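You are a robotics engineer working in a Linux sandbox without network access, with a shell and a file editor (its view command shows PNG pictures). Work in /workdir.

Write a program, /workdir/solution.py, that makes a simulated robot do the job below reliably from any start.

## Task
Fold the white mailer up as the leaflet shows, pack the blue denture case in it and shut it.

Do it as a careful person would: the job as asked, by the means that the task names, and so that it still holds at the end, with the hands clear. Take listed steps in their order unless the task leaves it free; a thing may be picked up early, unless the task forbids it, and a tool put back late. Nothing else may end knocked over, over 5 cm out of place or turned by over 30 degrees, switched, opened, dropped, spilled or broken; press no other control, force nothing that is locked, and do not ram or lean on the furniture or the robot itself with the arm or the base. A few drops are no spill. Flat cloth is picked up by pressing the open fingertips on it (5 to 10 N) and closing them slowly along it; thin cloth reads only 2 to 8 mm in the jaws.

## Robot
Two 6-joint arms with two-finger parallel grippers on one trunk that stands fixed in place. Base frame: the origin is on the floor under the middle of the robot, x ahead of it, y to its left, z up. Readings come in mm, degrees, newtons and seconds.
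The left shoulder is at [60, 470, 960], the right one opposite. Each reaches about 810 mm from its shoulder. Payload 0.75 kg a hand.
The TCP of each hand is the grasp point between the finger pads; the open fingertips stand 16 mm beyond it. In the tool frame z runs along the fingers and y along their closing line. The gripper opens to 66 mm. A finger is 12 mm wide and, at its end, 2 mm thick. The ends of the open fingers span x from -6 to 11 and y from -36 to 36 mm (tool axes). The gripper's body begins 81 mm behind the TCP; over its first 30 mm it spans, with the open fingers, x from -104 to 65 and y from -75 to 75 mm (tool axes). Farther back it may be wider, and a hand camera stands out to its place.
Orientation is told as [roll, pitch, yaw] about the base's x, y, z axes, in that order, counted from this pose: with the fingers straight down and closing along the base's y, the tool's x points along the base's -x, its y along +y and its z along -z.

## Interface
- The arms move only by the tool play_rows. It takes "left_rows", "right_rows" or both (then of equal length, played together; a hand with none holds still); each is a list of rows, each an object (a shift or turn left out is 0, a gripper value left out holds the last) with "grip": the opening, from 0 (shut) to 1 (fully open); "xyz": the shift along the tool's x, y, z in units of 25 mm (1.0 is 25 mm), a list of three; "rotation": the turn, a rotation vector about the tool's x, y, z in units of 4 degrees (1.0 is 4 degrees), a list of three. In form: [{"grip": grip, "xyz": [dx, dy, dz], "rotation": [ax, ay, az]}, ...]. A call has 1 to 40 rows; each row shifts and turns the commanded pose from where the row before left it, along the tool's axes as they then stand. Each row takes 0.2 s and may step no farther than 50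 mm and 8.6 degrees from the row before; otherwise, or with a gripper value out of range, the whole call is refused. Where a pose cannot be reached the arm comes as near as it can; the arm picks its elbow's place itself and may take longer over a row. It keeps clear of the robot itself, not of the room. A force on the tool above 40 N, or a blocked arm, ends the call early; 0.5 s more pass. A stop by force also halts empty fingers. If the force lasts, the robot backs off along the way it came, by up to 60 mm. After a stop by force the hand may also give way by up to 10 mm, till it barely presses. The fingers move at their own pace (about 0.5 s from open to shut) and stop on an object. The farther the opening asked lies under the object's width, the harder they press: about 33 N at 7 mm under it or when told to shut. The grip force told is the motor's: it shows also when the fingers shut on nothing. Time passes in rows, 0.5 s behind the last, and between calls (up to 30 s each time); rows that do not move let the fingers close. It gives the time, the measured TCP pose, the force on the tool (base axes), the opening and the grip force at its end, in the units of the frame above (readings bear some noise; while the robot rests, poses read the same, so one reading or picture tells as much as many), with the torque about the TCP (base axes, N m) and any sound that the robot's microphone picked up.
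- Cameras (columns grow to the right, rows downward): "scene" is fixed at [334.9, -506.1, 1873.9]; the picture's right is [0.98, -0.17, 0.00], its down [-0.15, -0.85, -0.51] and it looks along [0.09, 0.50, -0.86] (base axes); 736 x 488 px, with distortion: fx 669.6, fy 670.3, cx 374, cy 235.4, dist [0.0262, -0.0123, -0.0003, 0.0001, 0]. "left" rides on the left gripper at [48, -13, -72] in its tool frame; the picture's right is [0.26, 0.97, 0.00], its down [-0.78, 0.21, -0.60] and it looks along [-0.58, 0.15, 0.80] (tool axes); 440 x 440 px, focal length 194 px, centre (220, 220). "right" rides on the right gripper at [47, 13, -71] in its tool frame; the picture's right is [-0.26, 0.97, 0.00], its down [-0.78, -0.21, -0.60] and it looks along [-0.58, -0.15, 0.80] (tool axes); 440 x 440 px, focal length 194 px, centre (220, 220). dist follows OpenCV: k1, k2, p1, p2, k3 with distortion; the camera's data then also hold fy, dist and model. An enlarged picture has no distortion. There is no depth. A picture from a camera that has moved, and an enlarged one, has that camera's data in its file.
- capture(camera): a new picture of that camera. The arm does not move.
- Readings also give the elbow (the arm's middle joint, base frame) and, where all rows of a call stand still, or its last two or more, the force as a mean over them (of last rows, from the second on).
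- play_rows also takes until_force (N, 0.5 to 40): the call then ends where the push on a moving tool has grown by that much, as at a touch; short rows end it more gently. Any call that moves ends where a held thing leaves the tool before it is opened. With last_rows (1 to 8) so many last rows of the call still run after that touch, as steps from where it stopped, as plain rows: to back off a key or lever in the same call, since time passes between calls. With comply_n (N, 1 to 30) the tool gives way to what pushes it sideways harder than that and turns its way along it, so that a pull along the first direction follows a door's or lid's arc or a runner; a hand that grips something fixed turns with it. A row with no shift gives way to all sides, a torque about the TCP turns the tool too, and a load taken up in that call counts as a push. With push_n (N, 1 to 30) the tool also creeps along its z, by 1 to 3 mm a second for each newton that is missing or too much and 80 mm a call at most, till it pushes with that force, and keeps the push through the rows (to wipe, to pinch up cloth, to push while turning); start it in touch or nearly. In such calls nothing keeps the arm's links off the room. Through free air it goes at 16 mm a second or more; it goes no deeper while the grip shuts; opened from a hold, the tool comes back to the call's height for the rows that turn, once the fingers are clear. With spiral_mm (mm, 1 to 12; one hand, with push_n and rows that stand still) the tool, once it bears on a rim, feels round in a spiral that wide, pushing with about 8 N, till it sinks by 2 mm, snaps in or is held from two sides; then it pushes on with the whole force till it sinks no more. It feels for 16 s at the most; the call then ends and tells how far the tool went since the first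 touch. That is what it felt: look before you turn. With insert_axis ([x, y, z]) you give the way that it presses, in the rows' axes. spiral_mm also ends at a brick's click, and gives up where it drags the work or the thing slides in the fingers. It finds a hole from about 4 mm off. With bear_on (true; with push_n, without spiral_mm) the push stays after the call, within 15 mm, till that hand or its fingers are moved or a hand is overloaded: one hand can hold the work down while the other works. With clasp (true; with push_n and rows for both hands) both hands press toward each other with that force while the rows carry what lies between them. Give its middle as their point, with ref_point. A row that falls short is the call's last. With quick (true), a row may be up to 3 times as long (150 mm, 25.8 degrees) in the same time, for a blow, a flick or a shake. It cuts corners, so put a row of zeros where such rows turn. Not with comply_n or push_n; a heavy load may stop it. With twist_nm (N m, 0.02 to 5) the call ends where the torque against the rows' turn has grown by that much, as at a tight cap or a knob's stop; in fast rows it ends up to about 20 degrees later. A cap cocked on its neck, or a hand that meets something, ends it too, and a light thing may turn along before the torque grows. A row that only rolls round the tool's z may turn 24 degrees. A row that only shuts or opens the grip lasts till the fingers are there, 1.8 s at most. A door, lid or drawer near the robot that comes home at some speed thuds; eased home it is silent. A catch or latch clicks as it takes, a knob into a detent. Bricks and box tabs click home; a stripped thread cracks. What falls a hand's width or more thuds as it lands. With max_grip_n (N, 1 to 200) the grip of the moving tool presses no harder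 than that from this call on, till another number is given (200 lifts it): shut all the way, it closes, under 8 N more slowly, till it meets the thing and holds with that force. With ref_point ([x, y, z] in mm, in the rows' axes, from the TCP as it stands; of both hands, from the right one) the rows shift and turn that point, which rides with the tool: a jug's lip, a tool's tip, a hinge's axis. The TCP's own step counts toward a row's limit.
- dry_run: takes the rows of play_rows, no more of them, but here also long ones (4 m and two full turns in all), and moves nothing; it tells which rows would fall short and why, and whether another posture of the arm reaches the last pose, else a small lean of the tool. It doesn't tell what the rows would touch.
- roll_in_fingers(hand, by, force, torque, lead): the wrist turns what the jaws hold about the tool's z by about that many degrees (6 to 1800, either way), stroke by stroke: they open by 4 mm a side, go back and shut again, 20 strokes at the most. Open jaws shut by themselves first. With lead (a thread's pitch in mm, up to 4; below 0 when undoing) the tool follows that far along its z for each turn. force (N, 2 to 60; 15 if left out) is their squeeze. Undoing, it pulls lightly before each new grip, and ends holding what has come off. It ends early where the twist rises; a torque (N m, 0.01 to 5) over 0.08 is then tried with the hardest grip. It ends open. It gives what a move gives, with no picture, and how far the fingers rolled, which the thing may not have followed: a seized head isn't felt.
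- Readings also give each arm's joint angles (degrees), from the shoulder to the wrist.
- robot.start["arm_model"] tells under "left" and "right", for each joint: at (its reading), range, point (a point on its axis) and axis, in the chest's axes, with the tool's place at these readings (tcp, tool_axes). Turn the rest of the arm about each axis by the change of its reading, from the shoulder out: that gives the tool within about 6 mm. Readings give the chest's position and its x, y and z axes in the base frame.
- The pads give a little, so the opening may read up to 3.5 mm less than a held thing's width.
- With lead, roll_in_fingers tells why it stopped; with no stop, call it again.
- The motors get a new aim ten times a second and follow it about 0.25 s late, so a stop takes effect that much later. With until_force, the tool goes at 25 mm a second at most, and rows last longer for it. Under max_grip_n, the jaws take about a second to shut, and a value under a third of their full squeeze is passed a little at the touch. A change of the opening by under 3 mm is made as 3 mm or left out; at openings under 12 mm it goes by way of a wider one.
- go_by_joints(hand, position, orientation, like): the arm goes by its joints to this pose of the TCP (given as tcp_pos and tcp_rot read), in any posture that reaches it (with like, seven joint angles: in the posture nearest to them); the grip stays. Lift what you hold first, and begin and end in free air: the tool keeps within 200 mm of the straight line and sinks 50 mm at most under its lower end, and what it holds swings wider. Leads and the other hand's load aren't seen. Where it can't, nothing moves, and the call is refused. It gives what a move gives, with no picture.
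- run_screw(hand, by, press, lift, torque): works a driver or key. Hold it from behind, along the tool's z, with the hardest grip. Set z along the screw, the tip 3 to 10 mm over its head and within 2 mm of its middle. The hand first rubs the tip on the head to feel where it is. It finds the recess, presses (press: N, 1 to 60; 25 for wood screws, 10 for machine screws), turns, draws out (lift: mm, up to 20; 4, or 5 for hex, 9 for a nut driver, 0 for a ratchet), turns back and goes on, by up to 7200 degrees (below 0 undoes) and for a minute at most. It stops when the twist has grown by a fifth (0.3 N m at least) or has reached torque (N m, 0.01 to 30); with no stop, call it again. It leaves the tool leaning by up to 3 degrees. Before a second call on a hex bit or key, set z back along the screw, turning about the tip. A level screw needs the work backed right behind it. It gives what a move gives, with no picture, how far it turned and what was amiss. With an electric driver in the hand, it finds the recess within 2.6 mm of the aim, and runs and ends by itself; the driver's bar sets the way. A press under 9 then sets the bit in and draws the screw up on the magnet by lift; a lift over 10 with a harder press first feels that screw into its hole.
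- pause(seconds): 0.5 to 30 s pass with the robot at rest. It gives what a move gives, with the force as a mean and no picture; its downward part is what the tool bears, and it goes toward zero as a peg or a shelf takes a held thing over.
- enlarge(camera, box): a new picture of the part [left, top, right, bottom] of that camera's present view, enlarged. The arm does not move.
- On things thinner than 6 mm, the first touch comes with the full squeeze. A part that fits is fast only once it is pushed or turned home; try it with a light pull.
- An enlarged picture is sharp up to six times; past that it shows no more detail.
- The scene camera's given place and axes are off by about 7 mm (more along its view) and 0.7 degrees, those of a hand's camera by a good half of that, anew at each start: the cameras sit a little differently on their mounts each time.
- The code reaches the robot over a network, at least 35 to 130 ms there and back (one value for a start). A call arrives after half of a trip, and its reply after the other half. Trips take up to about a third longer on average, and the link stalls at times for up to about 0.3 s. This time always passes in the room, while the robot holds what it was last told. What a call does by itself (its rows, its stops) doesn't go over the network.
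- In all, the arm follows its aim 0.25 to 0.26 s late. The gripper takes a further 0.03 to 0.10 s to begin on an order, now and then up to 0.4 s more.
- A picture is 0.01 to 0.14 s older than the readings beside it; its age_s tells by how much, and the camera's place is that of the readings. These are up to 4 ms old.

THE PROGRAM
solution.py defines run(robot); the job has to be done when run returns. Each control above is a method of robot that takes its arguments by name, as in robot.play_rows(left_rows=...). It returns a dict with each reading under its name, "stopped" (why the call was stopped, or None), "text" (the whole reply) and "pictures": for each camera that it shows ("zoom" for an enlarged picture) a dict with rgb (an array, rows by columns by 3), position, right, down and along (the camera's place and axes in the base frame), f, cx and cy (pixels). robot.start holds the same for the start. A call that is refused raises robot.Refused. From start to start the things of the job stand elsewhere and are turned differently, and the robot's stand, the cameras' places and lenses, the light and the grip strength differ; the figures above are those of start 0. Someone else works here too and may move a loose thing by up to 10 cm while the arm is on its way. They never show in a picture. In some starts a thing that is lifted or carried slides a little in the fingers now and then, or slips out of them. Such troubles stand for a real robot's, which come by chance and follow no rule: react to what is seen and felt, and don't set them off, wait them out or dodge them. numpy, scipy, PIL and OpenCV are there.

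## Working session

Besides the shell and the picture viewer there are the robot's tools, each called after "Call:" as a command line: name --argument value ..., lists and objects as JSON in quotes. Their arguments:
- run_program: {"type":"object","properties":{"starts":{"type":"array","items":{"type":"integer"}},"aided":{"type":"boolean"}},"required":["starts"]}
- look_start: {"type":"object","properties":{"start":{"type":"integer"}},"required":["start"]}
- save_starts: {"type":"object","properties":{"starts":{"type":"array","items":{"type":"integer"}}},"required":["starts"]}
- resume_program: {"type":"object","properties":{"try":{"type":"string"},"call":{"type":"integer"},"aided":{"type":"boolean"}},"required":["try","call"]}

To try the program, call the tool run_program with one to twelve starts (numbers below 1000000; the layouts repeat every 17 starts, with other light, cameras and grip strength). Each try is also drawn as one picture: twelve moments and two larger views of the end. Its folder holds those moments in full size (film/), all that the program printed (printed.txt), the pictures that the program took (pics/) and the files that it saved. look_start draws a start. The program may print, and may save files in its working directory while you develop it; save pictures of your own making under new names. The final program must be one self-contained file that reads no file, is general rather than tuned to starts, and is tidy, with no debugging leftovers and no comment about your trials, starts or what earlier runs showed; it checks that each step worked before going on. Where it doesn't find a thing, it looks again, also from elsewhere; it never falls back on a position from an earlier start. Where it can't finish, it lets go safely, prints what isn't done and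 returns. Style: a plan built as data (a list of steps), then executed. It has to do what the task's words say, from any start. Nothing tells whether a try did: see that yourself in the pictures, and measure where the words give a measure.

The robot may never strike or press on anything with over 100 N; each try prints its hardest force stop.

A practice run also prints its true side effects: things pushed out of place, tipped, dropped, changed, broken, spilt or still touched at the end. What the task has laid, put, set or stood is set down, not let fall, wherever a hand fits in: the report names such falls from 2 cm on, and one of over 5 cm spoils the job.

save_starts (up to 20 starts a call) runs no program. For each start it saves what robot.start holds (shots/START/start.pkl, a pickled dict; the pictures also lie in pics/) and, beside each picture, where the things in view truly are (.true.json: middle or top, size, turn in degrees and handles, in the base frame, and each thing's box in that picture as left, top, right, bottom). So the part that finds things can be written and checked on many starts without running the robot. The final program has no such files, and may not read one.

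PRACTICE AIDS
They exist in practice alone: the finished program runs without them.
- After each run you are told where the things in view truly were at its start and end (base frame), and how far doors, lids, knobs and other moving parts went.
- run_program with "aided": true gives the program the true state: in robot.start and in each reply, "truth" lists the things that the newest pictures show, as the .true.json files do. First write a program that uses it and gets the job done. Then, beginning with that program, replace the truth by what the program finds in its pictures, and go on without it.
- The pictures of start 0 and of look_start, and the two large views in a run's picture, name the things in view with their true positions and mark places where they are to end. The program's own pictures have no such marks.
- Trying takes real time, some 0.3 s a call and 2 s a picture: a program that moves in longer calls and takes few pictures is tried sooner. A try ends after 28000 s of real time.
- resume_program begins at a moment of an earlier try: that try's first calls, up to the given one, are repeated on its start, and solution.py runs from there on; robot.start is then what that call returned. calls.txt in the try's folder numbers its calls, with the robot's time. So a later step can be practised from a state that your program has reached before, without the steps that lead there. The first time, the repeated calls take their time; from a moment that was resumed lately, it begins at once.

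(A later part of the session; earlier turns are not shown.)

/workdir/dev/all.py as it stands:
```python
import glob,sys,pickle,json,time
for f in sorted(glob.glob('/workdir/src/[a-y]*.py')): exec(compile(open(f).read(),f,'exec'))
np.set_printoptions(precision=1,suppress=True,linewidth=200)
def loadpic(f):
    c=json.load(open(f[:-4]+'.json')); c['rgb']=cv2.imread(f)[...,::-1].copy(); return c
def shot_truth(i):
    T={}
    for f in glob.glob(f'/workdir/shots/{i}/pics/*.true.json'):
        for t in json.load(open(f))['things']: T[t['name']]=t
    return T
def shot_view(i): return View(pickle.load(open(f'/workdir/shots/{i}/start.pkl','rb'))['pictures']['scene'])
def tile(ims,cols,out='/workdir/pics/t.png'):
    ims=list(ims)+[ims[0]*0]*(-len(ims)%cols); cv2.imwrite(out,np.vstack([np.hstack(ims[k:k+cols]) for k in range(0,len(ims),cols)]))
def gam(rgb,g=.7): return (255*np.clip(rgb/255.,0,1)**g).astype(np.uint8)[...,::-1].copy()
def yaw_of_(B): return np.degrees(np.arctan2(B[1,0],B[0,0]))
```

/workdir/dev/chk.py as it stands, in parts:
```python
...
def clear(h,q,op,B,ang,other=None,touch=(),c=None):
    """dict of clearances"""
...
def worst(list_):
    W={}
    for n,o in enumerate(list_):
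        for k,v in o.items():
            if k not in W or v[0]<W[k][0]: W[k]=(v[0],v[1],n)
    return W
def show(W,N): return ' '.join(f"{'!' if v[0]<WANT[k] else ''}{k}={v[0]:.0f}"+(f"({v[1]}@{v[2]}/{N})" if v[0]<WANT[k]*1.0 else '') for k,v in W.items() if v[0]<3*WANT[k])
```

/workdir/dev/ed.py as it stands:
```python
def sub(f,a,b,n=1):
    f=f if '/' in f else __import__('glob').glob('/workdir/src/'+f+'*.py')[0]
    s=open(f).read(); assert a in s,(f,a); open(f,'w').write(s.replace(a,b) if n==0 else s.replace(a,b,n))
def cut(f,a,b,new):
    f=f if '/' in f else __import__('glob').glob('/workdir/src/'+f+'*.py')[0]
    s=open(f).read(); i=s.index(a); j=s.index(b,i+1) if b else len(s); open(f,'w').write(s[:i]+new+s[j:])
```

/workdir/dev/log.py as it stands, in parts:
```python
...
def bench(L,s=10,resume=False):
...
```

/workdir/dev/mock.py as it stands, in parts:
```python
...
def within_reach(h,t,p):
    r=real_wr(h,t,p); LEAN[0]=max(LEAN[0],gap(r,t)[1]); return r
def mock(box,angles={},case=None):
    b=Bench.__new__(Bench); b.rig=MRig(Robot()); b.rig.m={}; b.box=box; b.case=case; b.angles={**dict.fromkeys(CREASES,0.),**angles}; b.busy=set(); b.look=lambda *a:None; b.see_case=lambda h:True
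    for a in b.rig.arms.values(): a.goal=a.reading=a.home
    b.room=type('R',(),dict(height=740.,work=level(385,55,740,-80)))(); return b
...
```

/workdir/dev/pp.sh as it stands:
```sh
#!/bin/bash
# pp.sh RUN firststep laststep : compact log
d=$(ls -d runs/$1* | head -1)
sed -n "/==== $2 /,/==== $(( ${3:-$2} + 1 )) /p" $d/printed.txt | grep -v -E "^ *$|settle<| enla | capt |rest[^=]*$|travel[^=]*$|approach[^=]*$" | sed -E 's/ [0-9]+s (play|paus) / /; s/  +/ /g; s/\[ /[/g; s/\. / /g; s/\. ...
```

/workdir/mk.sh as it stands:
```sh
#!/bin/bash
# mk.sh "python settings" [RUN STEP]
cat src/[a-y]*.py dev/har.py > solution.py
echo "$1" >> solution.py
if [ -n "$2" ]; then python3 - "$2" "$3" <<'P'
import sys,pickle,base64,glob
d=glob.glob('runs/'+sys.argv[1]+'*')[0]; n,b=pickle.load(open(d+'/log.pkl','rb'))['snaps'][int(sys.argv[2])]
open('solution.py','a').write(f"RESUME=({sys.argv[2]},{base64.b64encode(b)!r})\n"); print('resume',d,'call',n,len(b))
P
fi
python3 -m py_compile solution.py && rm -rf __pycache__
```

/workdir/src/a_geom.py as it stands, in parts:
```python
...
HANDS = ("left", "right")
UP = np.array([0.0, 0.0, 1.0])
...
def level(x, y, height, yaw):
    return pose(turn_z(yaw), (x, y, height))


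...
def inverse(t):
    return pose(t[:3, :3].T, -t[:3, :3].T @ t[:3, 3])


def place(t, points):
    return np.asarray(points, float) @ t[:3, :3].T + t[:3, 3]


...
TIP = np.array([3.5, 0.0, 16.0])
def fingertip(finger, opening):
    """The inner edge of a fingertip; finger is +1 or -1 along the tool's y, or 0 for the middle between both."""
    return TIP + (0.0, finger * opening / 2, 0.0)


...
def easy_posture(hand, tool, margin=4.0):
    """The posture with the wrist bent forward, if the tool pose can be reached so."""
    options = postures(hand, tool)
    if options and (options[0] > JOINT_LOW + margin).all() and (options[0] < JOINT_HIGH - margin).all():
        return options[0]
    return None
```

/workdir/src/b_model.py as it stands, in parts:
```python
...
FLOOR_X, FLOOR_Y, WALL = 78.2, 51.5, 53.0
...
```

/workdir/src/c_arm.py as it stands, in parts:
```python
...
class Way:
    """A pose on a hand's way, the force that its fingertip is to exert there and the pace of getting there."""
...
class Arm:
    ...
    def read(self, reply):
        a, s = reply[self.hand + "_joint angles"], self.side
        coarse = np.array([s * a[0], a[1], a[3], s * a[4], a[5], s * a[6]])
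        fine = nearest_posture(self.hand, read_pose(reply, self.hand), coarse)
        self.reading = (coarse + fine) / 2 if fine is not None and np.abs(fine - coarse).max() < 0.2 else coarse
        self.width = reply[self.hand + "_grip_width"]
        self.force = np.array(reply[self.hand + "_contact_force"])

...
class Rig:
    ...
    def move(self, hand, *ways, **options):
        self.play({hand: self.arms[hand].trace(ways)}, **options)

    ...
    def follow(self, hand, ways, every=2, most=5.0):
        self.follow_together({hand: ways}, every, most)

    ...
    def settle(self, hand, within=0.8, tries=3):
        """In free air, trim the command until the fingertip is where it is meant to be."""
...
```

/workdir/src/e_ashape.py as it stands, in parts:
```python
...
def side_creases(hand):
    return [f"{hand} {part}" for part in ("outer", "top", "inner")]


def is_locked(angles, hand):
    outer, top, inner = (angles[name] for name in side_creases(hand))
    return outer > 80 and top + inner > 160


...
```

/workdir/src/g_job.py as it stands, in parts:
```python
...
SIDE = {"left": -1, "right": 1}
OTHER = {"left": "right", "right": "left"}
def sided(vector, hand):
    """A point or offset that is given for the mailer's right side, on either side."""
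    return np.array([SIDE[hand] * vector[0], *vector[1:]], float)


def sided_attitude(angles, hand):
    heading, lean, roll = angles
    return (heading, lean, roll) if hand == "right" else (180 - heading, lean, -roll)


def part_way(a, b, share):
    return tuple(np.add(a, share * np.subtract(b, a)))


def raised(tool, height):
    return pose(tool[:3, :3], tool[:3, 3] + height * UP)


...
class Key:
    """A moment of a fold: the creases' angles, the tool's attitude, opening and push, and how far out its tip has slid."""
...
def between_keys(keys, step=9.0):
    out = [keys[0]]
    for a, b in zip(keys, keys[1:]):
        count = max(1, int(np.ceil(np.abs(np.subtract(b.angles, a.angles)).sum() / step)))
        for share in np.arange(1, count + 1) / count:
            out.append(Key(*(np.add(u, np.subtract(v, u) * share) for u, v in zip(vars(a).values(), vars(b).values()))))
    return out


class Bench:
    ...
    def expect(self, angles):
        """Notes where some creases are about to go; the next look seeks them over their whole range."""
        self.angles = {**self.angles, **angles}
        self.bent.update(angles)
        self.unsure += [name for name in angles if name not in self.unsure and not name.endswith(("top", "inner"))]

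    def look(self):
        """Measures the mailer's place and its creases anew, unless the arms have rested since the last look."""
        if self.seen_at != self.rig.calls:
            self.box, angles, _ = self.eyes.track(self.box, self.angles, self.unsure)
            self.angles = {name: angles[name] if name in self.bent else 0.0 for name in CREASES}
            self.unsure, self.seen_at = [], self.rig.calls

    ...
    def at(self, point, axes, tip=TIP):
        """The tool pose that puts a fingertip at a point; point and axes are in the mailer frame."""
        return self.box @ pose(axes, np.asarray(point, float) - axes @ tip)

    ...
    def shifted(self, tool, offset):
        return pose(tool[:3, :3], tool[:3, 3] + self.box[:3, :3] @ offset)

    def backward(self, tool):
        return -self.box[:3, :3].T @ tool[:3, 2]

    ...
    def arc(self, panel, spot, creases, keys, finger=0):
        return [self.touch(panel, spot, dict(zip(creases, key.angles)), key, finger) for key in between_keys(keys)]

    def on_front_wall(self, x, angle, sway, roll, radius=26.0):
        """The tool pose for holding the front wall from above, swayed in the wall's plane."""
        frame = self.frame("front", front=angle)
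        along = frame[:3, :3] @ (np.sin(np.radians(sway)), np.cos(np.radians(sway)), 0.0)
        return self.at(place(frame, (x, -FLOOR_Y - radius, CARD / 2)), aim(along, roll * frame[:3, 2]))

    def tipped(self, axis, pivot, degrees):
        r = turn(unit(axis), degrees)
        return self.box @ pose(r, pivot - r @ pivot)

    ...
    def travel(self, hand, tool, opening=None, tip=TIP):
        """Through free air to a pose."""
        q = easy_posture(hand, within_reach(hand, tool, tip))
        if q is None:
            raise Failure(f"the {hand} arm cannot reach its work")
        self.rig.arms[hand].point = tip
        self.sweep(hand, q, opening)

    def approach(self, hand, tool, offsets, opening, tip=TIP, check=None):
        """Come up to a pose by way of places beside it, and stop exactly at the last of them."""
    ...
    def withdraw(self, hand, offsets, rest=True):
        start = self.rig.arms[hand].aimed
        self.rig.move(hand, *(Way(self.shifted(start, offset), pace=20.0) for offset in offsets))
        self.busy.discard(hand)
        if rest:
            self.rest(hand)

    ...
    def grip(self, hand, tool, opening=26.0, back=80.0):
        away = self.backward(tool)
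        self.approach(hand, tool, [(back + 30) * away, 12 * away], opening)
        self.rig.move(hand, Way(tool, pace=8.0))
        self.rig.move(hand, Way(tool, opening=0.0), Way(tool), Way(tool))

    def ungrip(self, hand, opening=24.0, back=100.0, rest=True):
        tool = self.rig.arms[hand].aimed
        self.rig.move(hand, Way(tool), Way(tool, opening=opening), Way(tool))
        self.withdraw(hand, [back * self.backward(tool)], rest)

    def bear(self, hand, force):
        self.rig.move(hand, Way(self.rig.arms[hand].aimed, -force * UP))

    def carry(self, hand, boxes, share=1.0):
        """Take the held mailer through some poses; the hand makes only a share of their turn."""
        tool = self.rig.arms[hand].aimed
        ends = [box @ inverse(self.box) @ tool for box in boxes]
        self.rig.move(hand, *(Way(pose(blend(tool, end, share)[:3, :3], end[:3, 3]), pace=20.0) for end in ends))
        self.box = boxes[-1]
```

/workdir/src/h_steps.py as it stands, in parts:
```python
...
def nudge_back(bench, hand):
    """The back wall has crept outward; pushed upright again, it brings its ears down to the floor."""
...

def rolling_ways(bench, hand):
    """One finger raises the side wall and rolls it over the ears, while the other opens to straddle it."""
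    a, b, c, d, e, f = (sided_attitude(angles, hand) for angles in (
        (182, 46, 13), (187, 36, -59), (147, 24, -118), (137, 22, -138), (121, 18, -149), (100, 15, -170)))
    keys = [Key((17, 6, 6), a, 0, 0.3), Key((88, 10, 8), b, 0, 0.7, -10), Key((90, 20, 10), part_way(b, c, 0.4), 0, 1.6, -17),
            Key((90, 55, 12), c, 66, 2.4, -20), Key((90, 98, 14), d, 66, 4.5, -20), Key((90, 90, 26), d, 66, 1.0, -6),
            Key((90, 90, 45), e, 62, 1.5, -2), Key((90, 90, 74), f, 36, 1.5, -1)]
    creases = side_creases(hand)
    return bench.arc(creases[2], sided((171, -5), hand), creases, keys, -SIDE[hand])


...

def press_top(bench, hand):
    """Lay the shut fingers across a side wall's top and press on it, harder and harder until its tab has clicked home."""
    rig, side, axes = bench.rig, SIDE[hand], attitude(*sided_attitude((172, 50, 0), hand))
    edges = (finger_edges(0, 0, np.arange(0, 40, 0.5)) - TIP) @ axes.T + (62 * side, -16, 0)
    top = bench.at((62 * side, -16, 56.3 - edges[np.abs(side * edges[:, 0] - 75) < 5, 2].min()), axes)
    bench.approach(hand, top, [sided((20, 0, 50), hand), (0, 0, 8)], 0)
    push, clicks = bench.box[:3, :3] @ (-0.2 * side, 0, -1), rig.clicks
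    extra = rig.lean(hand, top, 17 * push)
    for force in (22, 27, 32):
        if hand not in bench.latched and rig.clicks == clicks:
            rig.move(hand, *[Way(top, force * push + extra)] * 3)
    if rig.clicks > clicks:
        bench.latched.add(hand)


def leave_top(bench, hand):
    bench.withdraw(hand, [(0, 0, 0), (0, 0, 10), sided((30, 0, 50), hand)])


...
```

```bash
cd /workdir && dev/pp.sh 053 12 12 r | tail -28;  dev/pp.sh 053 13 13 l | head -70
```

```text
[357] carry<get_under_side l:e[-1.3 0.2 -0.5] F[-1 0 0] lo=14 lt=8 li=7 front=87 back=80 ro=1 rt=1 ri=1 M=(399,52,744,-81,2)
[358] bear<get_under_side l:e[-1.4 0.3 -0.2] F[-2 -1 1] front=86 M=(399,50,742,-81,0)
 track err [0.1 -0.4] 0.6 {'back': 0} q0.48 1.3
[360] follow<fold_side l:e[-1.3 0.2 -1.7] F[-1 -0 -3] lo=28 lt=10 li=9
[361] follow<fold_side l:e[-0.2 1.2 0.7] F[-1 0 -1] lo=55 lt=9 li=8 front=87 M=(399,50,742,-80,0)
[362] follow<fold_side l:e[0.3 -1.2 -0.3] F[-3 -2 2] lo=82 lt=6 li=6
[363] follow<fold_side l:e[1.5 2.1 1.7] F[-1 3 -0] lo=91 lt=18 li=11 lbe=91
[364] follow<fold_side l:e[3.4 0.1 2.3] F[-1 -0 4] w40 lfe=94 lt=40 li=12 front=86 M=(399,50,741,-80,0)
[365] follow<fold_side l:e[0.2 -0.8 0.9] F[-2 -1 6] w66 lo=90 lfe=92 lt=62 li=11
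[366] follow<fold_side l:e[-0.8 -1.1 1.3] F[-0 -1 7] w66 lt=70 li=34 lbe=90 back=81
[367] follow<fold_side l:e[-5.3 0.7 -3.1] F[-1 -1 4] w66 lt=71 li=61
[368] follow<fold_side l:e[-0.6 1 -0.9] F[-2 -1 4] w66 lt=72 li=59 back=82
[369] follow<fold_side l:e[0.6 1.1 -0.2] F[-2 -1 3] w49 lt=78 li=70 lbe=89 M=(398,50,741,-80,0)
[370] follow<fold_side l:e[-0.6 0.8 0.3] F[-2 -2 2] w37 lo=89 lfe=89 lt=82 li=80
[371] follow<fold_side l:e[-0.5 0.9 0.4] F[-1 -2 3] w37 lt=83
[372] pinch_side<fold_side l:e[0.8 -0.7 -0.9] F[-3 -3 4] w14 lt=75 li=96 M=(398,50,741,-79,0)
[373] pinch_side<fold_side l:e[0.5 -0.8 -1.2] F[-2 1 11] w12 lt=72 li=101
[374] pinch_side<fold_side l:e[-1.4 -4.1 -8.3] F[4 3 9] w9 lo=90 lfe=90 li=108 lbe=90 M=(397,51,741,-79,0)
[375] pinch_side<fold_side l:e[-1.2 -0.3 -4.7] F[-0 0 -0] w30 lfe=89 lt=73 li=106 lbe=89 M=(397,51,742,-79,0)
[376] withdraw<pinch_side l:e[-2.1 -0.5 -2 ] F[4 1 -2] w30 
[382] lean<press_top l:e[-0.4 -2.6 -2.3] F[-2 -1 4] lt=76 li=103 M=(397,51,741,-79,0)
[383] lean<press_top l:e[0.3 -2.7 -3.2] F[-2 0 12] lfe=90 lt=80 li=99 lbe=90 >> ['heard: click']
[384] lean<press_top l:e[-0.1 -2.9 -4.2] F[3 4 14] lo=89 lfe=89 lt=90 li=89 lbe=89 back=88
[385] withdraw<leave_top l:e[0.3 -0.8 -0.5] F[3 2 -2] front=88 M=(397,51,742,-79,1)
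[387] ungrip<fold_side lid=0 M=(397,51,741,-79,0)
[388] withdraw<ungrip 
 track err [0.2 -1 ] 0.6 {'back': 1, 'lo': 0} q0.49 1.2
==== 13 roll the right wall over its ears at call 390
==== 13 roll the right wall over its ears at call 390
 track err [0.1 -0.7] 0.5 {} q0.49 0.5
[397] grip<fold_side 
[398] grip<fold_side M=(398,50,742,-79,0)
[399] fold_side M=(398,51,742,-79,0)
[400] carry<get_under_side front=89 M=(400,54,766,-77,16)
[401] travel<get_under_side M=(400,54,767,-77,16)
[402] get_under_side<fold_side r:e[1.1 -1.2 -1.8] F[1 -4 2] 
[406] carry<get_under_side r:e[1.4 0.3 -1.1] F[2 -1 0] ro=15 rt=8 ri=7 M=(399,53,742,-77,0)
[407] bear<get_under_side r:e[1.8 0.3 -1.1] F[2 -1 1] rt=9 ri=8 M=(400,54,742,-77,1)
 track err [-0.5 -0.8] 0.3 {} q0.47 0.6
[409] follow<fold_side r:e[2.8 2 -1.5] F[1 0 -3] ro=28 rt=10 M=(400,54,743,-77,2)
[410] follow<fold_side r:e[-1.3 -1 0.3] F[1 0 -2] lo=90 front=90 ro=56 rt=9 M=(399,53,744,-78,3)
[411] follow<fold_side r:e[-0.5 -1 0.7] F[3 -4 1] lo=89 ro=83 rt=6 ri=5
[412] follow<fold_side r:e[1 4.8 3 ] F[1 5 -0] front=89 ro=90 rbe=90 rt=15 ri=11 M=(399,53,743,-78,2)
[413] follow<fold_side r:e[-5.5 0.1 4.6] F[-1 5 1] w40 rbe=91 rt=40 ri=12 M=(399,53,742,-78,1)
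[414] follow<fold_side r:e[-2 -0.2 1.1] F[1 -2 5] w66 front=88 rbe=90 rt=64 ri=11 M=(399,53,741,-78,0)
[415] follow<fold_side r:e[4.2 -0.6 0.2] F[2 -5 7] w66 ro=83 rbe=89 rt=94
[416] follow<fold_side r:e[4.4 4.6 1.3] F[3 -5 7] w66 rfe=94 ro=85 rt=87 ri=30
[417] follow<fold_side r:e[-0.4 1.3 -1.4] F[3 -2 4] w63 rfe=92 ro=86 rt=84 ri=46 M=(399,53,742,-78,0)
[418] follow<fold_side r:e[1.9 -0.2 -2 ] F[3 -3 1] w49 rfe=89 ro=89 rt=96 ri=56
[419] follow<fold_side r:e[-0.9 0.1 -0.6] F[2 -5 3] w36 rt=98 ri=61 M=(398,53,741,-78,0)
[420] follow<fold_side r:e[-0.9 0.1 -0.7] F[3 -4 2] w36 
[421] pinch_side<fold_side r:e[-3.1 -0.3 0.4] F[3 -3 2] w20 rt=96 ri=64 M=(398,52,741,-79,0)
[422] pinch_side<fold_side r:e[-3.3 -0.3 0.4] F[-0 3 10] w20 
[423] pinch_side<fold_side r:e[-3.1 -0.5 0.1] F[-4 5 16] w20 
[424] pinch_side<fold_side r:e[-3 -0.6 -0.1] F[-3 6 19] w20 
[425] pinch_side<fold_side r:e[-3.4 -2.3 -1.8] F[-2 5 23] w20 
[426] pinch_side<fold_side r:e[-3.7 -1 -6.4] F[-1 0 1] w30 rt=97 ri=61 M=(398,52,742,-79,0)
[427] withdraw<pinch_side r:e[-0.7 3.8 -0.1] F[-5 5 -1] w30 front=89 ro=50 rt=56 ri=36 M=(398,52,743,-79,1)
[429] approach<press_top r:e[0.5 1.1 1.3] F[2 -4 2] ro=51 rt=71 ri=42
[432] lean<press_top r:e[-1 0.8 2.7] F[1 -0 8] rt=73 ri=46 M=(398,52,742,-79,0)
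[433] lean<press_top r:e[-1.2 0.6 1.7] F[1 2 16] rt=65 ri=55 M=(398,52,741,-79,0)
[434] lean<press_top r:e[-1.6 0.2 1.3] F[0 4 24] rfe=90 ro=53 rbe=90 rt=59 ri=62
[435] press_top<fold_side r:e[-1.9 -0 0.9] F[-3 7 28] rfe=92 ro=54 rbe=91 rt=55 ri=66
[436] press_top<fold_side r:e[-2.4 -0.2 0.5] F[-3 9 33] rfe=94 ro=55 rbe=93 rt=48 ri=73 M=(397,52,741,-79,0)
[437] press_top<fold_side r:e[-2.2 1.3 2 ] F[-1 1 1] rfe=93 ro=54 rbe=91 rt=65 ri=54 M=(397,51,742,-79,0) >> ['stopped in row 3 (right hand): the force on the tool passed its limit at 45 N (the readin
roll the right wall over its ears: an arm was stopped on its way
[438] let_go r:e[0.1 -1 -0.2] F[2 -1 1] rbe=90 rt=66 M=(397,51,741,-79,0)
[439] withdraw<let_go r:e[0.1 -1 -0.2] F[1 -1 0] back=89
[440] rest<let_go r:e[-0.1 -0.7 0.1] F[0 -1 1] rbe=89 ri=53
[441] let_go r:e[-1 -0.5 1.4] F[0 -1 -1] w22 M=(390,50,741,-81,0)
[442] withdraw<let_go r:e[-0.8 -0.9 8 ] F[1 -1 -3] w22 ro=50 rt=56 ri=40 M=(390,50,741,-82,0)
 track err [0.1 -1.1] 1.0 {'back': 0, 'ro': 1, 'rt': -12, 'ri': 22} q0.48 1.1
 track err [-0.2 -1 ] 0.9 {'rt': -12, 'ri': 22} q0.48 0.5
[451] grip<fold_side 
[452] grip<fold_side M=(390,50,742,-82,0)
[453] fold_side M=(391,51,742,-81,0)
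[454] carry<get_under_side lo=90 M=(389,51,768,-80,17)
[455] travel<get_under_side M=(389,51,769,-80,17)
[456] get_under_side<fold_side r:e[-0.9 -1.1 9.6] F[2 -4 2] 
[460] carry<get_under_side r:e[0.1 0.8 1.4] F[-1 -0 -2] lo=90 front=90 ri=39 M=(390,50,742,-81,0)
[461] bear<get_under_side r:e[-0.2 1.2 1.3] F[-0 -1 -2] M=(391,50,742,-81,1)
 track err [-0.8 -1.2] 0.0 {'ro': -36, 'rt': -49, 'ri': -34} q0.30 1.7
[465] follow<fold_side r:e[0.9 1.7 0.1] F[1 -1 -2] M=(390,50,743,-82,1)
[466] follow<fold_side r:e[-1 0.2 1.6] F[1 -1 -1] 
[467] follow<fold_side r:e[-1.6 -0.9 1 ] F[3 -5 0] 
[468] follow<fold_side r:e[-4 -0.4 1.5] F[-3 4 -2] ro=51 rt=58 ri=40
[469] follow<fold_side r:e[-0.5 -0 0.8] F[-3 4 -1] w40 ro=35 rt=69 ri=47 M=(390,50,742,-82,1)
[470] follow<fold_side r:e[6 -0.2 -3.3] F[3 -4 1] w66 front=89 ro=39 rt=56 ri=40
[471] follow<fold_side r:e[11.1 2.9 -6.1] F[3 -4 2] w66 
[472] follow<fold_side r:e[3.3 3.7 0.7] F[3 -3 0] w66 ro=44 ri=39 M=(390,50,742,-82,0)
[473] follow<fold_side r:e[-1.5 1.3 2.1] F[3 -4 1] w63 ro=54 M=(391,50,742,-82,0)
[474] follow<fold_side r:e[3.1 3 0.5] F[5 -4 2] w48 lo=89 ro=57 rt=52 ri=40
[475] follow<fold_side r:e[2.8 3.8 0.9] F[5 -3 2] w34 ro=66 rt=37 ri=31
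[476] follow<fold_side r:e[1.6 2.5 0.7] F[3 -1 1] w34 ro=67 rt=38 ri=29
[477] pinch_side<fold_side r:e[4.2 4.5 2 ] F[5 -4 6] w16 ro=79 rt=4 ri=31 M=(391,50,741,-82,0)
[478] pinch_side<fold_side r:e[5.4 3.5 1.8] F[6 -4 14] w14 rfe=91 ro=78 rt=3 ri=32
[479] pinch_side<fold_side r:e[5.5 2.3 1.1] F[6 -2 20] w14 rt=2
[480] pinch_side<fold_side r:e[8.2 1.3 -0.3] F[6 -1 24] w15 rfe=88 ro=74 rt=6 ri=33
```

```bash
cd /workdir && dev/pp.sh 052_start16 13 13 l | sed -n 12,36p;  dev/pp.sh 052_start0 12 12 r | grep -E "follow|fold_side l" | sed -n 20,60p | cut -c1-120; grep -n -i "tab" dev/sol_047.py | head
```

```text
[442] follow<fold_side r:e[-0.7 -2.3 0.5] F[4 -5 1] ri=6 rt=7 ro=81 rbe=89
[443] follow<fold_side r:e[0.4 2.9 0.8] F[-1 6 -1] ri=12 rt=16 ro=90 rbe=90 M=(397,59,743,-78,1)
[444] follow<fold_side r:e[-4.3 -1.4 1.1] F[-1 1 3] w50 ri=13 rt=46 front=89 M=(397,59,742,-78,1)
[445] follow<fold_side r:e[-0.3 -0.9 -1.7] F[3 -4 2] w66 ri=12 rt=74 M=(397,59,742,-78,0)
[446] follow<fold_side r:e[2.3 -0.4 -1.6] F[3 -5 3] w66 rt=98 ro=88 rbe=89 M=(397,58,741,-78,0)
[447] follow<fold_side r:e[1.8 0.9 1.5] F[1 -5 3] w63 ri=31 rt=99
[448] follow<fold_side r:e[3.8 3.7 1.1] F[3 -4 2] w43 rfe=89 ri=61 rt=98 ro=89
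[449] follow<fold_side r:e[-1.3 2.3 3.3] F[1 -3 4] w36 M=(396,57,741,-78,0)
[450] follow<fold_side r:e[-1.6 2.5 3.2] F[-1 -1 4] w36 
[451] fold_side r:e[1.4 3.2 3.6] F[5 -4 4] w9 rfe=90 ri=109 rt=71 ro=90 rbe=90
[452] fold_side r:e[1.6 3 3.1] F[3 -3 6] w9 
[453] fold_side r:e[1.6 3 7.5] F[1 4 25] w9 ri=104 rt=76
[454] fold_side r:e[-1 1.2 1.9] F[2 -3 1] w30 rfe=89 ri=101 rt=78 rbe=89 M=(396,57,742,-78,0)
[455] withdraw<fold_side r:e[1.2 2.2 1.5] F[-4 5 -2] w30 ri=100 rt=79
[460] lean<press_top r:e[-0.3 -1.1 -2.8] F[3 -1 8] rfe=90 ri=97 rt=82 rbe=90 M=(396,57,741,-78,0) >> ['heard: click']
[461] lean<press_top r:e[-0.1 -1.5 -4.5] F[2 0 13] rfe=89 ri=84 rt=95 rbe=89 M=(396,57,741,-79,0)
[462] lean<press_top r:e[-0.3 -1.8 -4.6] F[-0 5 17] rbe=90 M=(396,57,742,-79,0)
[463] withdraw<leave_top r:e[-0.6 2 -0 ] F[-2 4 -3] rbe=89 back=89
[465] ungrip<fold_side lid=0 M=(396,56,742,-79,0)
[466] withdraw<ungrip 
==== 14 fold the tuck at call 468
[375] withdraw<fold_side l:e[-1.3 4.9 -1.8] F[4 2 -2] w30 lo=51 lt=40 li=62 lbe=87 M=(395,51,742,-79,0)
[405] nudge_back<fold_side l:e[0 0.4 -1.2] F[2 5 -2] back=91
[410] fold_side l:e[-0.2 -1.5 0.8] F[-2 -3 1] 
[413] carry<fold_side l:e[0.4 -0.8 -0.2] F[0 3 -3] front=88 back=80 ro=1 rt=1 ri=1 M=(393,51,743,-81,1)
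[414] bear<fold_side l:e[0.4 -0.9 -0.1] F[0 3 -4] M=(394,51,742,-80,0)
[416] follow<fold_side l:e[1.5 -1.3 1 ] F[0 -0 -2] 
[417] follow<fold_side l:e[1.1 -0.6 -0.7] F[0 0 -2] 
[418] follow<fold_side l:e[1 -0.4 0.6] F[-3 -1 2] 
[419] follow<fold_side l:e[1.4 -1.1 -1.3] F[-0 1 -2] 
[420] follow<fold_side l:e[2.3 2.7 2.9] F[-1 -1 2] w49 lo=50 lt=42 li=66
[421] follow<fold_side l:e[-4.2 0.1 -1.8] F[-3 -4 2] w66 lo=27 lt=52 li=85 M=(394,51,741,-80,0)
[422] follow<fold_side l:e[-4.8 2.4 -1.6] F[-4 -2 3] w66 lo=14 lfe=86 lt=61 li=87
[423] follow<fold_side l:e[-2.3 4.7 -0 ] F[-4 -0 2] w63 lo=5 lfe=88 li=95 M=(394,51,742,-80,0)
[424] follow<fold_side l:e[-1.4 2.6 1.2] F[-4 -0 3] w42 lo=8 lt=66 li=110 M=(394,51,741,-80,0)
[425] follow<fold_side l:e[0.3 1 0.6] F[-4 -1 3] w36 lo=9 lt=67 li=115 M=(394,51,742,-80,0)
[426] follow<fold_side l:e[0.8 0.1 0.4] F[-1 -0 3] w36 li=116
[427] fold_side l:e[0.7 -0.3 0.7] F[-2 -1 3] w2 lo=22 lfe=91 lt=65 li=113 M=(394,51,741,-80,0)
[428] fold_side l:e[1.4 -0.5 0.3] F[-1 -0 3] w2 lo=23 lfe=92
[429] fold_side l:e[-0.7 -3.9 -1.3] F[-1 3 23] w2 lo=22 lfe=90 li=118 front=93 M=(392,51,741,-79,0)
[430] fold_side l:e[8.4 -5.7 0.8] F[0 -3 1] w30 lo=2 lfe=91 lt=52 li=128 front=88 lid=0 M=(391,53,742,-78,0)
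[431] withdraw<fold_side l:e[-0.3 -0.9 -0.3] F[4 1 -1] w30 lo=17 lt=40 li=72
[463] nudge_back<fold_side l:e[0.1 -0.1 1.3] F[2 4 -0] back=92
[466] carry<fold_side lo=18 li=71 front=85 back=79 M=(398,45,751,-77,10)
[468] fold_side l:e[0.7 -0.3 0.9] F[-2 -2 2] 
[472] carry<fold_side l:e[-0.3 0.2 -0.3] F[0 1 1] front=89 M=(397,56,741,-79,0)
[473] bear<fold_side l:e[-0.4 0.1 -0.4] F[1 1 2] front=88 M=(397,56,742,-79,0)
[475] follow<fold_side l:e[2.3 -0.2 0.5] F[0 -0 -2] 
[476] follow<fold_side l:e[-0.9 -0.3 -0.6] F[-0 0 -3] 
[477] follow<fold_side l:e[-0.3 0.4 0.1] F[-3 -2 0] front=87
[478] follow<fold_side l:e[0.6 -0.7 -0.5] F[0 0 -3] M=(397,57,742,-79,0)
[479] follow<fold_side l:e[0.2 0.2 0.6] F[-3 -1 1] w50 lo=17 li=72
[480] follow<fold_side l:e[2.2 -2.1 1 ] F[-1 -2 2] w66 lo=0 lt=39 li=80
[481] follow<fold_side l:e[8.7 -5.7 5.2] F[1 -5 7] w65 lt=29 li=99 M=(397,57,741,-79,0)
[482] follow<fold_side l:e[12.3 -0 10.1] F[6 -4 10] w60 lt=14 li=116 M=(397,57,742,-79,0)
[483] follow<fold_side l:e[10.4 1.6 7 ] F[9 -4 8] w41 lt=18 li=128
[484] follow<fold_side l:e[9.7 1.9 7.8] F[10 -3 8] w34 lt=19 li=129 front=86
[485] follow<fold_side l:e[9 1.9 8 ] F[11 -3 9] w34 lt=18 M=(397,57,742,-78,0)
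[486] fold_side l:e[-2.7 2.9 0.3] F[-1 1 3] w2 lo=13 lfe=89 lt=34 li=74 front=87
[487] fold_side l:e[-1.2 2.8 0.2] F[-0 2 3] w2 lfe=90
[488] fold_side l:e[-4.3 -2.8 -2.7] F[0 2 22] w2 lo=9 lfe=86 li=73 front=93 M=(393,57,741,-77,0)
[489] fold_side l:e[0 -2 -0.9] F[1 -0 -0] w30 lo=6 lfe=87 li=71 front=89 M=(393,57,742,-76,0)
```

```bash
cd /workdir && export OMP_NUM_THREADS=1 && python3 - <<'P'
exec(open('dev/ed.py').read())
sub('g_','''        count = max(1, int(np.ceil(np.abs(np.subtract(b.angles, a.angles)).sum() / step)))
''','''        count = int(np.ceil(max(1, np.abs(np.subtract(b.angles, a.angles)).sum() / step, abs(b.slide - a.slide) / 5,
                                abs(b.opening - a.opening) / 22)))
''')
H='h_'
cut(H,'def rolling_ways','def press_top','''ROLLING = ((182, 46, 13), (187, 36, -59), (147, 24, -118), (137, 22, -138), (121, 18, -149), (100, 15, -170))


def rolling_ways(bench, hand):
    """One finger raises the side wall and rolls it over the ears, while the other opens to straddle it."""
    a, b, c, d, e, f = (sided_attitude(angles, hand) for angles in ROLLING)
    keys = [Key((17, 6, 6), a, 0, 0.3), Key((88, 10, 8), b, 0, 0.7, -10), Key((90, 20, 10), part_way(b, c, 0.4), 0, 1.4, -14),
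            Key((90, 55, 12), c, 66, 2.0, -16), Key((90, 92, 14), d, 66, 3.0, -16), Key((90, 90, 26), d, 66, 1.5, -6),
            Key((90, 90, 45), e, 62, 1.5, -2), Key((90, 90, 72), f, 38, 1.5, 2), Key((90, 88, 77), f, 36, 1.5, 10)]
    creases = side_creases(hand)
    return bench.arc(creases[2], sided((171, -5), hand), creases, keys, -SIDE[hand])


def gathering_ways(bench, hand):
    """For a rolled wall that has sprung out: one finger pushes it upright, and the other comes down on its inner part."""
    wide, e, f = (sided_attitude(angles, hand) for angles in ((155, 40, -115), *ROLLING[4:]))
    outer = hand + " outer"
    keys = [Key((bench.angles[outer] - 14,), wide, 66), Key((90,), wide, 62, 1.5), Key((90,), part_way(wide, e, 0.5), 50, 1, 0),
            Key((90,), e, 46, 0.5, -8), Key((90,), f, 36, 0, -23)]
    return bench.arc(outer, sided((114, -5), hand), [outer], keys, SIDE[hand])


def get_under_side(bench, hand):
    """The mailer is tipped by its front wall, so that a finger gets under the flat side wall."""
    side, holder = SIDE[hand], OTHER[hand]
    first = rolling_ways(bench, hand)[0].tool
    stops = [bench.shifted(first, sided(offset, hand)) for offset in ((60, 5, 50), (45, 5, -2), (-3, 0, -2))]
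    tips = [bench.tipped((-0.7, -side, 0), sided((-FLOOR_X, FLOOR_Y, 0), hand), degrees) for degrees in (0, 5, 10, 16)]
    bench.carry(holder, tips[1:])
    bench.travel(hand, stops[0], 0, fingertip(-side, 0))
    bench.busy.add(hand)
    bench.rig.move(hand, Way(stops[1]), Way(stops[2], pace=15.0))
    bench.rig.settle(hand)
    bench.carry(holder, tips[2::-1])
    bench.bear(holder, 15)
    if bench.angles[hand + " outer"] < 15:
        bench.angles.update(zip(side_creases(hand), (15, 7, 6)))
    bench.look()


def pinch_side(bench, hand):
    """The fingers that straddle the rolled wall pinch it upright, which leads its tab over the floor to the slot."""
    rig, arm = bench.rig, bench.rig.arms[hand]
    tool = inverse(bench.box) @ arm.aimed
    for height in (13, 9):
        pinch = bench.at((74.5 * SIDE[hand], place(tool, TIP)[1], height), tool[:3, :3])
        rig.move(hand, Way(pinch, opening=36), Way(pinch, opening=0), *[Way(pinch)] * 4)
        if arm.width < 12.5:
            break
    rig.move(hand, *[Way(pinch, -18 * UP)] * 2)
    low = raised(pinch, arm.tool[2, 3] - pinch[2, 3])
    rig.move(hand, Way(low, -5 * UP), Way(low, -5 * UP, opening=14), *[Way(low, -4 * UP)] * 3, Way(low, opening=30), Way(low))
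    bench.withdraw(hand, [70 * bench.backward(low)])


def roll_side(bench, hand):
    holder, clicks = OTHER[hand], bench.rig.clicks
    bench.latched.discard(hand)
    if bench.angles["back"] < 80:
        bench.bear(holder, 10)
        nudge_back(bench, hand)
        bench.bear(holder, 0)
    if bench.angles[hand + " top"] + bench.angles[hand + " inner"] < 60:
        get_under_side(bench, hand)
        ways = rolling_ways(bench, hand)
    else:
        bench.bear(holder, 15)
        bench.look()
        ways = gathering_ways(bench, hand)
        away = bench.backward(ways[0].tool)
        bench.approach(hand, ways[0].tool, [90 * away, 5 * away], 66, fingertip(SIDE[hand], 66))
    bench.expect({**dict(zip(side_creases(hand), LOCKED)), "back": 89})
    bench.rig.follow(hand, ways, 3, 3)
    pinch_side(bench, hand)
    if bench.rig.clicks > clicks:
        bench.latched.add(hand)
    bench.look()


def fold_side(bench, hand):
    side, holder = SIDE[hand], OTHER[hand]
    bench.grip(holder, bench.on_front_wall(-40 * side, bench.angles["front"], 21 * side, -side, 35))
    bench.angles["front"] = 89
    bench.rig.move(holder, Way(bench.on_front_wall(-40 * side, 89, 21 * side, -side, 35)))
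    if not is_locked(bench.angles, hand):
        roll_side(bench, hand)
    if is_locked(bench.angles, hand):
        press_top(bench, hand)
        leave_top(bench, hand)
    bench.ungrip(holder)


''')
sub(H,'for force in (22, 27, 32):','for force in (21, 25, 29):')
P
./mk.sh "USE_TRUTH=False" 053 13
```

```text
resume runs/053_start0 call 390 276628
```

```bash
cd /workdir && export OMP_NUM_THREADS=1 && cat > dev/t26.py <<'P'
exec(open('/workdir/dev/mock.py').read().split("if __name__")[0]); exec(open('/workdir/dev/chk.py').read())
for hand in HANDS:
  for st in((50,56,36),(51,40,62)):
    b=mock(level(392,52,740,-80),{**{f'{h} {w} ear':90 for h in HANDS for w in('front','back')},'front':89,'back':85,**dict(zip(side_creases(hand),st))})
    W=gathering_ways(b,hand); print(hand,st)
    for w in W:
        T=inverse(b.box)@w.tool; q=easy_posture(hand,within_reach(hand,w.tool,TIP)); s=SIDE[hand]
        o=place(T,fingertip(s,w.opening)); i=place(T,fingertip(-s,w.opening))
        c=clear(hand,q,w.opening,b.box,b.angles,touch=tuple(side_creases(hand))) if q is not None else None
        if st[0]==50: print('  outer',o,'inner',i,show(worst([c]),1) if c else None)
P
python3 dev/t26.py
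```

```text
left (50, 56, 36)
  outer [-110.8   -5.    17.5] inner [-57.5 -10.9  55.9] plate=21 !sing=14(@0/1)
  outer [-105.9   -5.    24.4] inner [-53.1 -10.9  62.5] plate=24 !sing=12(@0/1)
  outer [-100.8   -5.    29.3] inner [-48.6 -10.8  66.9] plate=27 !sing=11(@0/1)
  outer [-96.   -5.   32.6] inner [-44.3 -10.7  69.9] plate=29 !sing=10(@0/1)
  outer [-90.6  -5.   35. ] inner [-39.5 -10.7  71.9] fing=9 plate=31 !sing=9(@0/1)
  outer [-85.5  -5.   36.5] inner [-34.9 -10.6  73.1] fing=7 plate=32 !sing=8(@0/1)
  outer [-80.1  -5.   37.2] inner [-30.1 -10.6  73.4] !fing=2(f-1/left front ear@0/1) plate=33 !sing=8(@0/1)
  outer [-80.   -5.   37.2] inner [-33.5  -8.1  55.3] fing=3 plate=34 !sing=14(@0/1)
  outer [-79.9  -5.   33.3] inner [-33.5  -7.   45.4] !fing=3(f-1/left front ear@0/1) plate=38 sing=23
  outer [-79.8  -5.   29.2] inner [-34.4  -6.   36.6] body=23 !fing=2(f-1/left front ear@0/1) plate=44 sing=32
  outer [-79.7  -5.   24.3] inner [-37.4  -5.7  29.3] body=22 !fing=3(f-1/left front ear@0/1) plate=43 sing=35
  outer [-79.7  -5.   19.2] inner [-40.5  -5.4  22.4] body=20 !fing=3(f-1/left front ear@0/1) plate=42 sing=37
  outer [-79.7  -5.   14.3] inner [-43.7  -5.2  15.9] body=15 !fing=3(f-1/left back ear@0/1) plate=42 sing=39
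left (51, 40, 62)
right (50, 56, 36)
  outer [110.8  -5.   17.5] inner [ 57.5 -10.9  55.9] sing=19
  outer [105.9  -5.   24.4] inner [ 53.1 -10.9  62.5] joint=23 sing=19
  outer [100.8  -5.   29.3] inner [ 48.6 -10.8  66.9] joint=19 sing=19
  outer [96.  -5.  32.6] inner [ 44.3 -10.7  69.9] joint=17 sing=19
  outer [90.6 -5.  35. ] inner [ 39.5 -10.7  71.9] joint=14 sing=19
  outer [85.5 -5.  36.5] inner [ 34.9 -10.6  73.1] fing=6 joint=12 sing=19
  outer [80.1 -5.  37.2] inner [ 30.1 -10.6  73.4] !fing=2(f+1/right front ear@0/1) joint=10 sing=19
  outer [80.  -5.  37.2] inner [33.5 -8.1 55.3] !fing=3(f+1/right front ear@0/1) sing=23
  outer [79.9 -5.  33.3] inner [33.5 -7.  45.4] !fing=3(f+1/right front ear@0/1) sing=32
  outer [79.8 -5.  29.2] inner [34.4 -6.  36.6] body=23 !fing=2(f+1/right front ear@0/1) sing=41
  outer [79.7 -5.  24.3] inner [37.4 -5.7 29.3] body=22 !fing=3(f+1/right front ear@0/1) sing=43
  outer [79.7 -5.  19.2] inner [40.5 -5.4 22.4] body=20 !fing=3(f+1/right front ear@0/1) joint=23
  outer [79.7 -5.  14.3] inner [43.7 -5.2 15.9] body=15 !fing=3(f+1/right back ear@0/1) joint=22
right (51, 40, 62)
```

```bash
cd /workdir && export OMP_NUM_THREADS=1 && python3 - <<'P'
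exec(open('dev/ed.py').read())
sub('h_','((155, 40, -115), *ROLLING[4:])','((175 if hand == "left" else 155, 44, -95 if hand == "left" else -110), *ROLLING[4:])')
sub('h_','''Key((bench.angles[outer] - 14,), wide, 66), Key((90,), wide, 62, 1.5), Key((90,), part_way(wide, e, 0.5), 50, 1, 0),''','''Key((bench.angles[outer] - 9,), wide, 66, 0, 10), Key((90,), wide, 62, 1.5), Key((90,), part_way(wide, e, 0.5), 50, 1),''')
P
python3 dev/t26.py | cut -c1-130 | awk 'NR%2==0'; ./mk.sh "USE_TRUTH=False" 053 13
```

```text
  outer [-113.8   -5.    30.3] inner [-66.2  -6.6  75.9] body=18 sing=27
  outer [-102.4   -5.    36.4] inner [-55.7  -6.6  81.1] body=15 sing=26
  outer [-90.6  -5.   38.6] inner [-44.9  -6.5  82.4] body=11 sing=25
  outer [-79.8  -5.   37.2] inner [-35.1  -6.5  80.2] body=10 !fing=2(f-1/left front ear@0/1) sing=25
  outer [-79.9  -5.   33.3] inner [-34.   -7.2  47.2] !fing=3(f-1/left front ear@0/1) plate=38 sing=20
  outer [-79.7  -5.   24.3] inner [-37.4  -5.7  29.3] body=22 !fing=3(f-1/left front ear@0/1) plate=43 sing=35
  outer [-79.7  -5.   14.3] inner [-43.7  -5.2  15.9] body=15 !fing=3(f-1/left back ear@0/1) plate=42 sing=39
right (50, 56, 36)
  outer [108.3  -5.   33.8] inner [58.8 -6.6 76.4] sing=21
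  outer [96.7 -5.  37.8] inner [48.3 -6.6 79.6] sing=20
  outer [85.7 -5.  38.2] inner [38.3 -6.5 79.1] fing=5 sing=19
  outer [80.3 -5.  37.2] inner [34.4 -6.5 57.1] !fing=3(f+1/right front ear@0/1) sing=20
  outer [79.8 -5.  29.2] inner [34.4 -6.  36.6] body=23 !fing=2(f+1/right front ear@0/1) sing=41
  outer [79.7 -5.  19.2] inner [40.5 -5.4 22.4] body=20 !fing=3(f+1/right front ear@0/1) joint=23
right (51, 40, 62)
resume runs/053_start0 call 390 276628
```

Call:
resume_program --try "053_start0" --call 390 --aided true

```text
start 0: the program ran to its end; ended at 830 s after 88 calls; force stops 0; side effects: lab box right side is still touched; picture: runs/054_start0/film.png
truly, at the start (base frame, mm): white mailer middle [382.0, 44.0, 741.0], turned -44.0 degrees; blue denture case middle [635.0, -128.0, 754.0], turned -31.0 degrees; white mailer inside top [384.0, 47.0, 743.0], turned -44.0 degrees; white mailer left outer wall middle [306.0, 117.0, 741.0], turned to -0.0 degrees (shut 90.0, open 0.0); white mailer left front ear middle [259.0, 57.0, 741.0], turned to -0.0 degrees (shut 90.0, open 0.0); white mailer left wall top middle [285.0, 138.0, 741.0], turned to -0.0 degrees (shut 90.0, open 0.0); white mailer left inner wall middle [264.0, 158.0, 741.0], turned to -0.0 degrees (shut 90.0, open 0.0); white mailer left back ear middle [365.0, 166.0, 741.0], turned to 0.0 degrees (shut 90.0, open 0.0); white mailer front wall middle [327.0, -12.0, 741.0], turned to 0.0 degrees (shut 90.0, open 0.0); white mailer back wall middle [436.0, 100.0, 741.0], turned to -0.0 degrees (shut 90.0, open 0.0); white mailer left lid wing middle [428.0, 215.0, 741.0], turned to 0.0 degrees (shut 90.0, open 0.0); white mailer right front ear middle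 [398.0, -79.0, 741.0], turned to -0.0 degrees (shut 90.0, open 0.0); white mailer right outer wall middle [457.0, -30.0, 741.0], turned to -0.0 degrees (shut 90.0, open 0.0); white mailer lid middle [489.0, 154.0, 741.0], turned to -0.0 degrees (shut 90.0, open 0.0); white mailer right back ear middle [505.0, 31.0, 741.0], turned to 0.0 degrees (shut 90.0, open 0.0); white mailer right wall top middle [478.0, -50.0, 741.0], turned to -0.0 degrees (shut 90.0, open 0.0)
truly, at the end (base frame, mm): white mailer middle [393.0, 110.0, 742.0], turned -87.0 degrees; blue denture case middle [635.0, -128.0, 754.0], turned -31.0 degrees; white mailer inside top [397.0, 111.0, 743.0], turned -87.0 degrees; white mailer right inner wall middle [397.0, 28.0, 796.0], turned to 60.7 degrees (shut 90.0, open 0.0); white mailer right wall top middle [398.0, 2.0, 788.0], turned to 54.0 degrees (shut 90.0, open 0.0); white mailer right front ear middle [367.0, 34.0, 767.0], turned to 88.6 degrees (shut 90.0, open 0.0); white mailer right outer wall middle [398.0, 17.0, 763.0], turned to 53.8 degrees (shut 90.0, open 0.0); white mailer right back ear middle [426.0, 37.0, 767.0], turned to 88.6 degrees (shut 90.0, open 0.0); white mailer right lid wing middle [451.0, 27.0, 845.0], turned to 0.0 degrees (shut 90.0, open 0.0); white mailer front wall middle [341.0, 108.0, 768.0], turned to 88.6 degrees (shut 90.0, open 0.0); white mailer lid middle [446.0, 113.0, 845.0], turned to 0.3 degrees (shut 90.0, open 0.0); white mailer back wall middle [445.0, 113.0, 768.0], turned to 88.7 degrees (shut 90.0, open 0.0); white mailer tuck flap middle [447.0, 113.0, 917.0], turned to 0.0 degrees (shut 90.0, open 0.0); white mailer left wall top middle [389.0, 186.0, 795.0], turned to 90.5 degrees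 (shut 90.0, open 0.0); white mailer left inner wall middle [389.0, 182.0, 769.0], turned to 88.8 degrees (shut 90.0, open 0.0); white mailer left front ear middle [359.0, 184.0, 767.0], turned to 89.4 degrees (shut 90.0, open 0.0)
truly, parts that move: white mailer left outer wall turns from 90 (shut) to 0 (open) degrees: -0 at the start, -0 to 90.6 on the way, 89.4 at the end; white mailer left front ear turns from 90 (shut) to 0 (open) degrees: -0 at the start, -0 to 93.7 on the way, 89.4 at the end; white mailer left wall top turns from 90 (shut) to 0 (open) degrees: -0 at the start, -0 to 90.5 on the way, 90.5 at the end; white mailer left inner wall turns from 90 (shut) to 0 (open) degrees: -0 at the start, -0 to 107.9 on the way, 88.8 at the end; white mailer left back ear turns from 90 (shut) to 0 (open) degrees: 0 at the start, 0 to 91 on the way, 89.4 at the end; white mailer front wall turns from 90 (shut) to 0 (open) degrees: 0 at the start, 0 to 91.1 on the way, 88.6 at the end; white mailer back wall turns from 90 (shut) to 0 (open) degrees: -0 at the start, -0 to 92.4 on the way, 88.7 at the end; white mailer left lid wing turns from 90 (shut) to 0 (open) degrees: 0 at the start, 0 to 3.7 on the way, 3.6 at the end
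                                                                                                                                                                                                                                                                                                                                                                                                                                                                                                                                                                                                                                                                                                                                                                                                                                                                                                                                                                                                                                                                                                                                                                                                                                                                                                                                                                                                                                                                                                                                                                                                                                                                                                                                                                                                                                                                                                                                                                                                                                                                                                                                                                                                                                                                                                                                                                                                                                                                                 
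13@390x3 FAILED roll the right wall over its ears: the right arm cannot follow its way | calls 478 t 828 cpu 14 |
```

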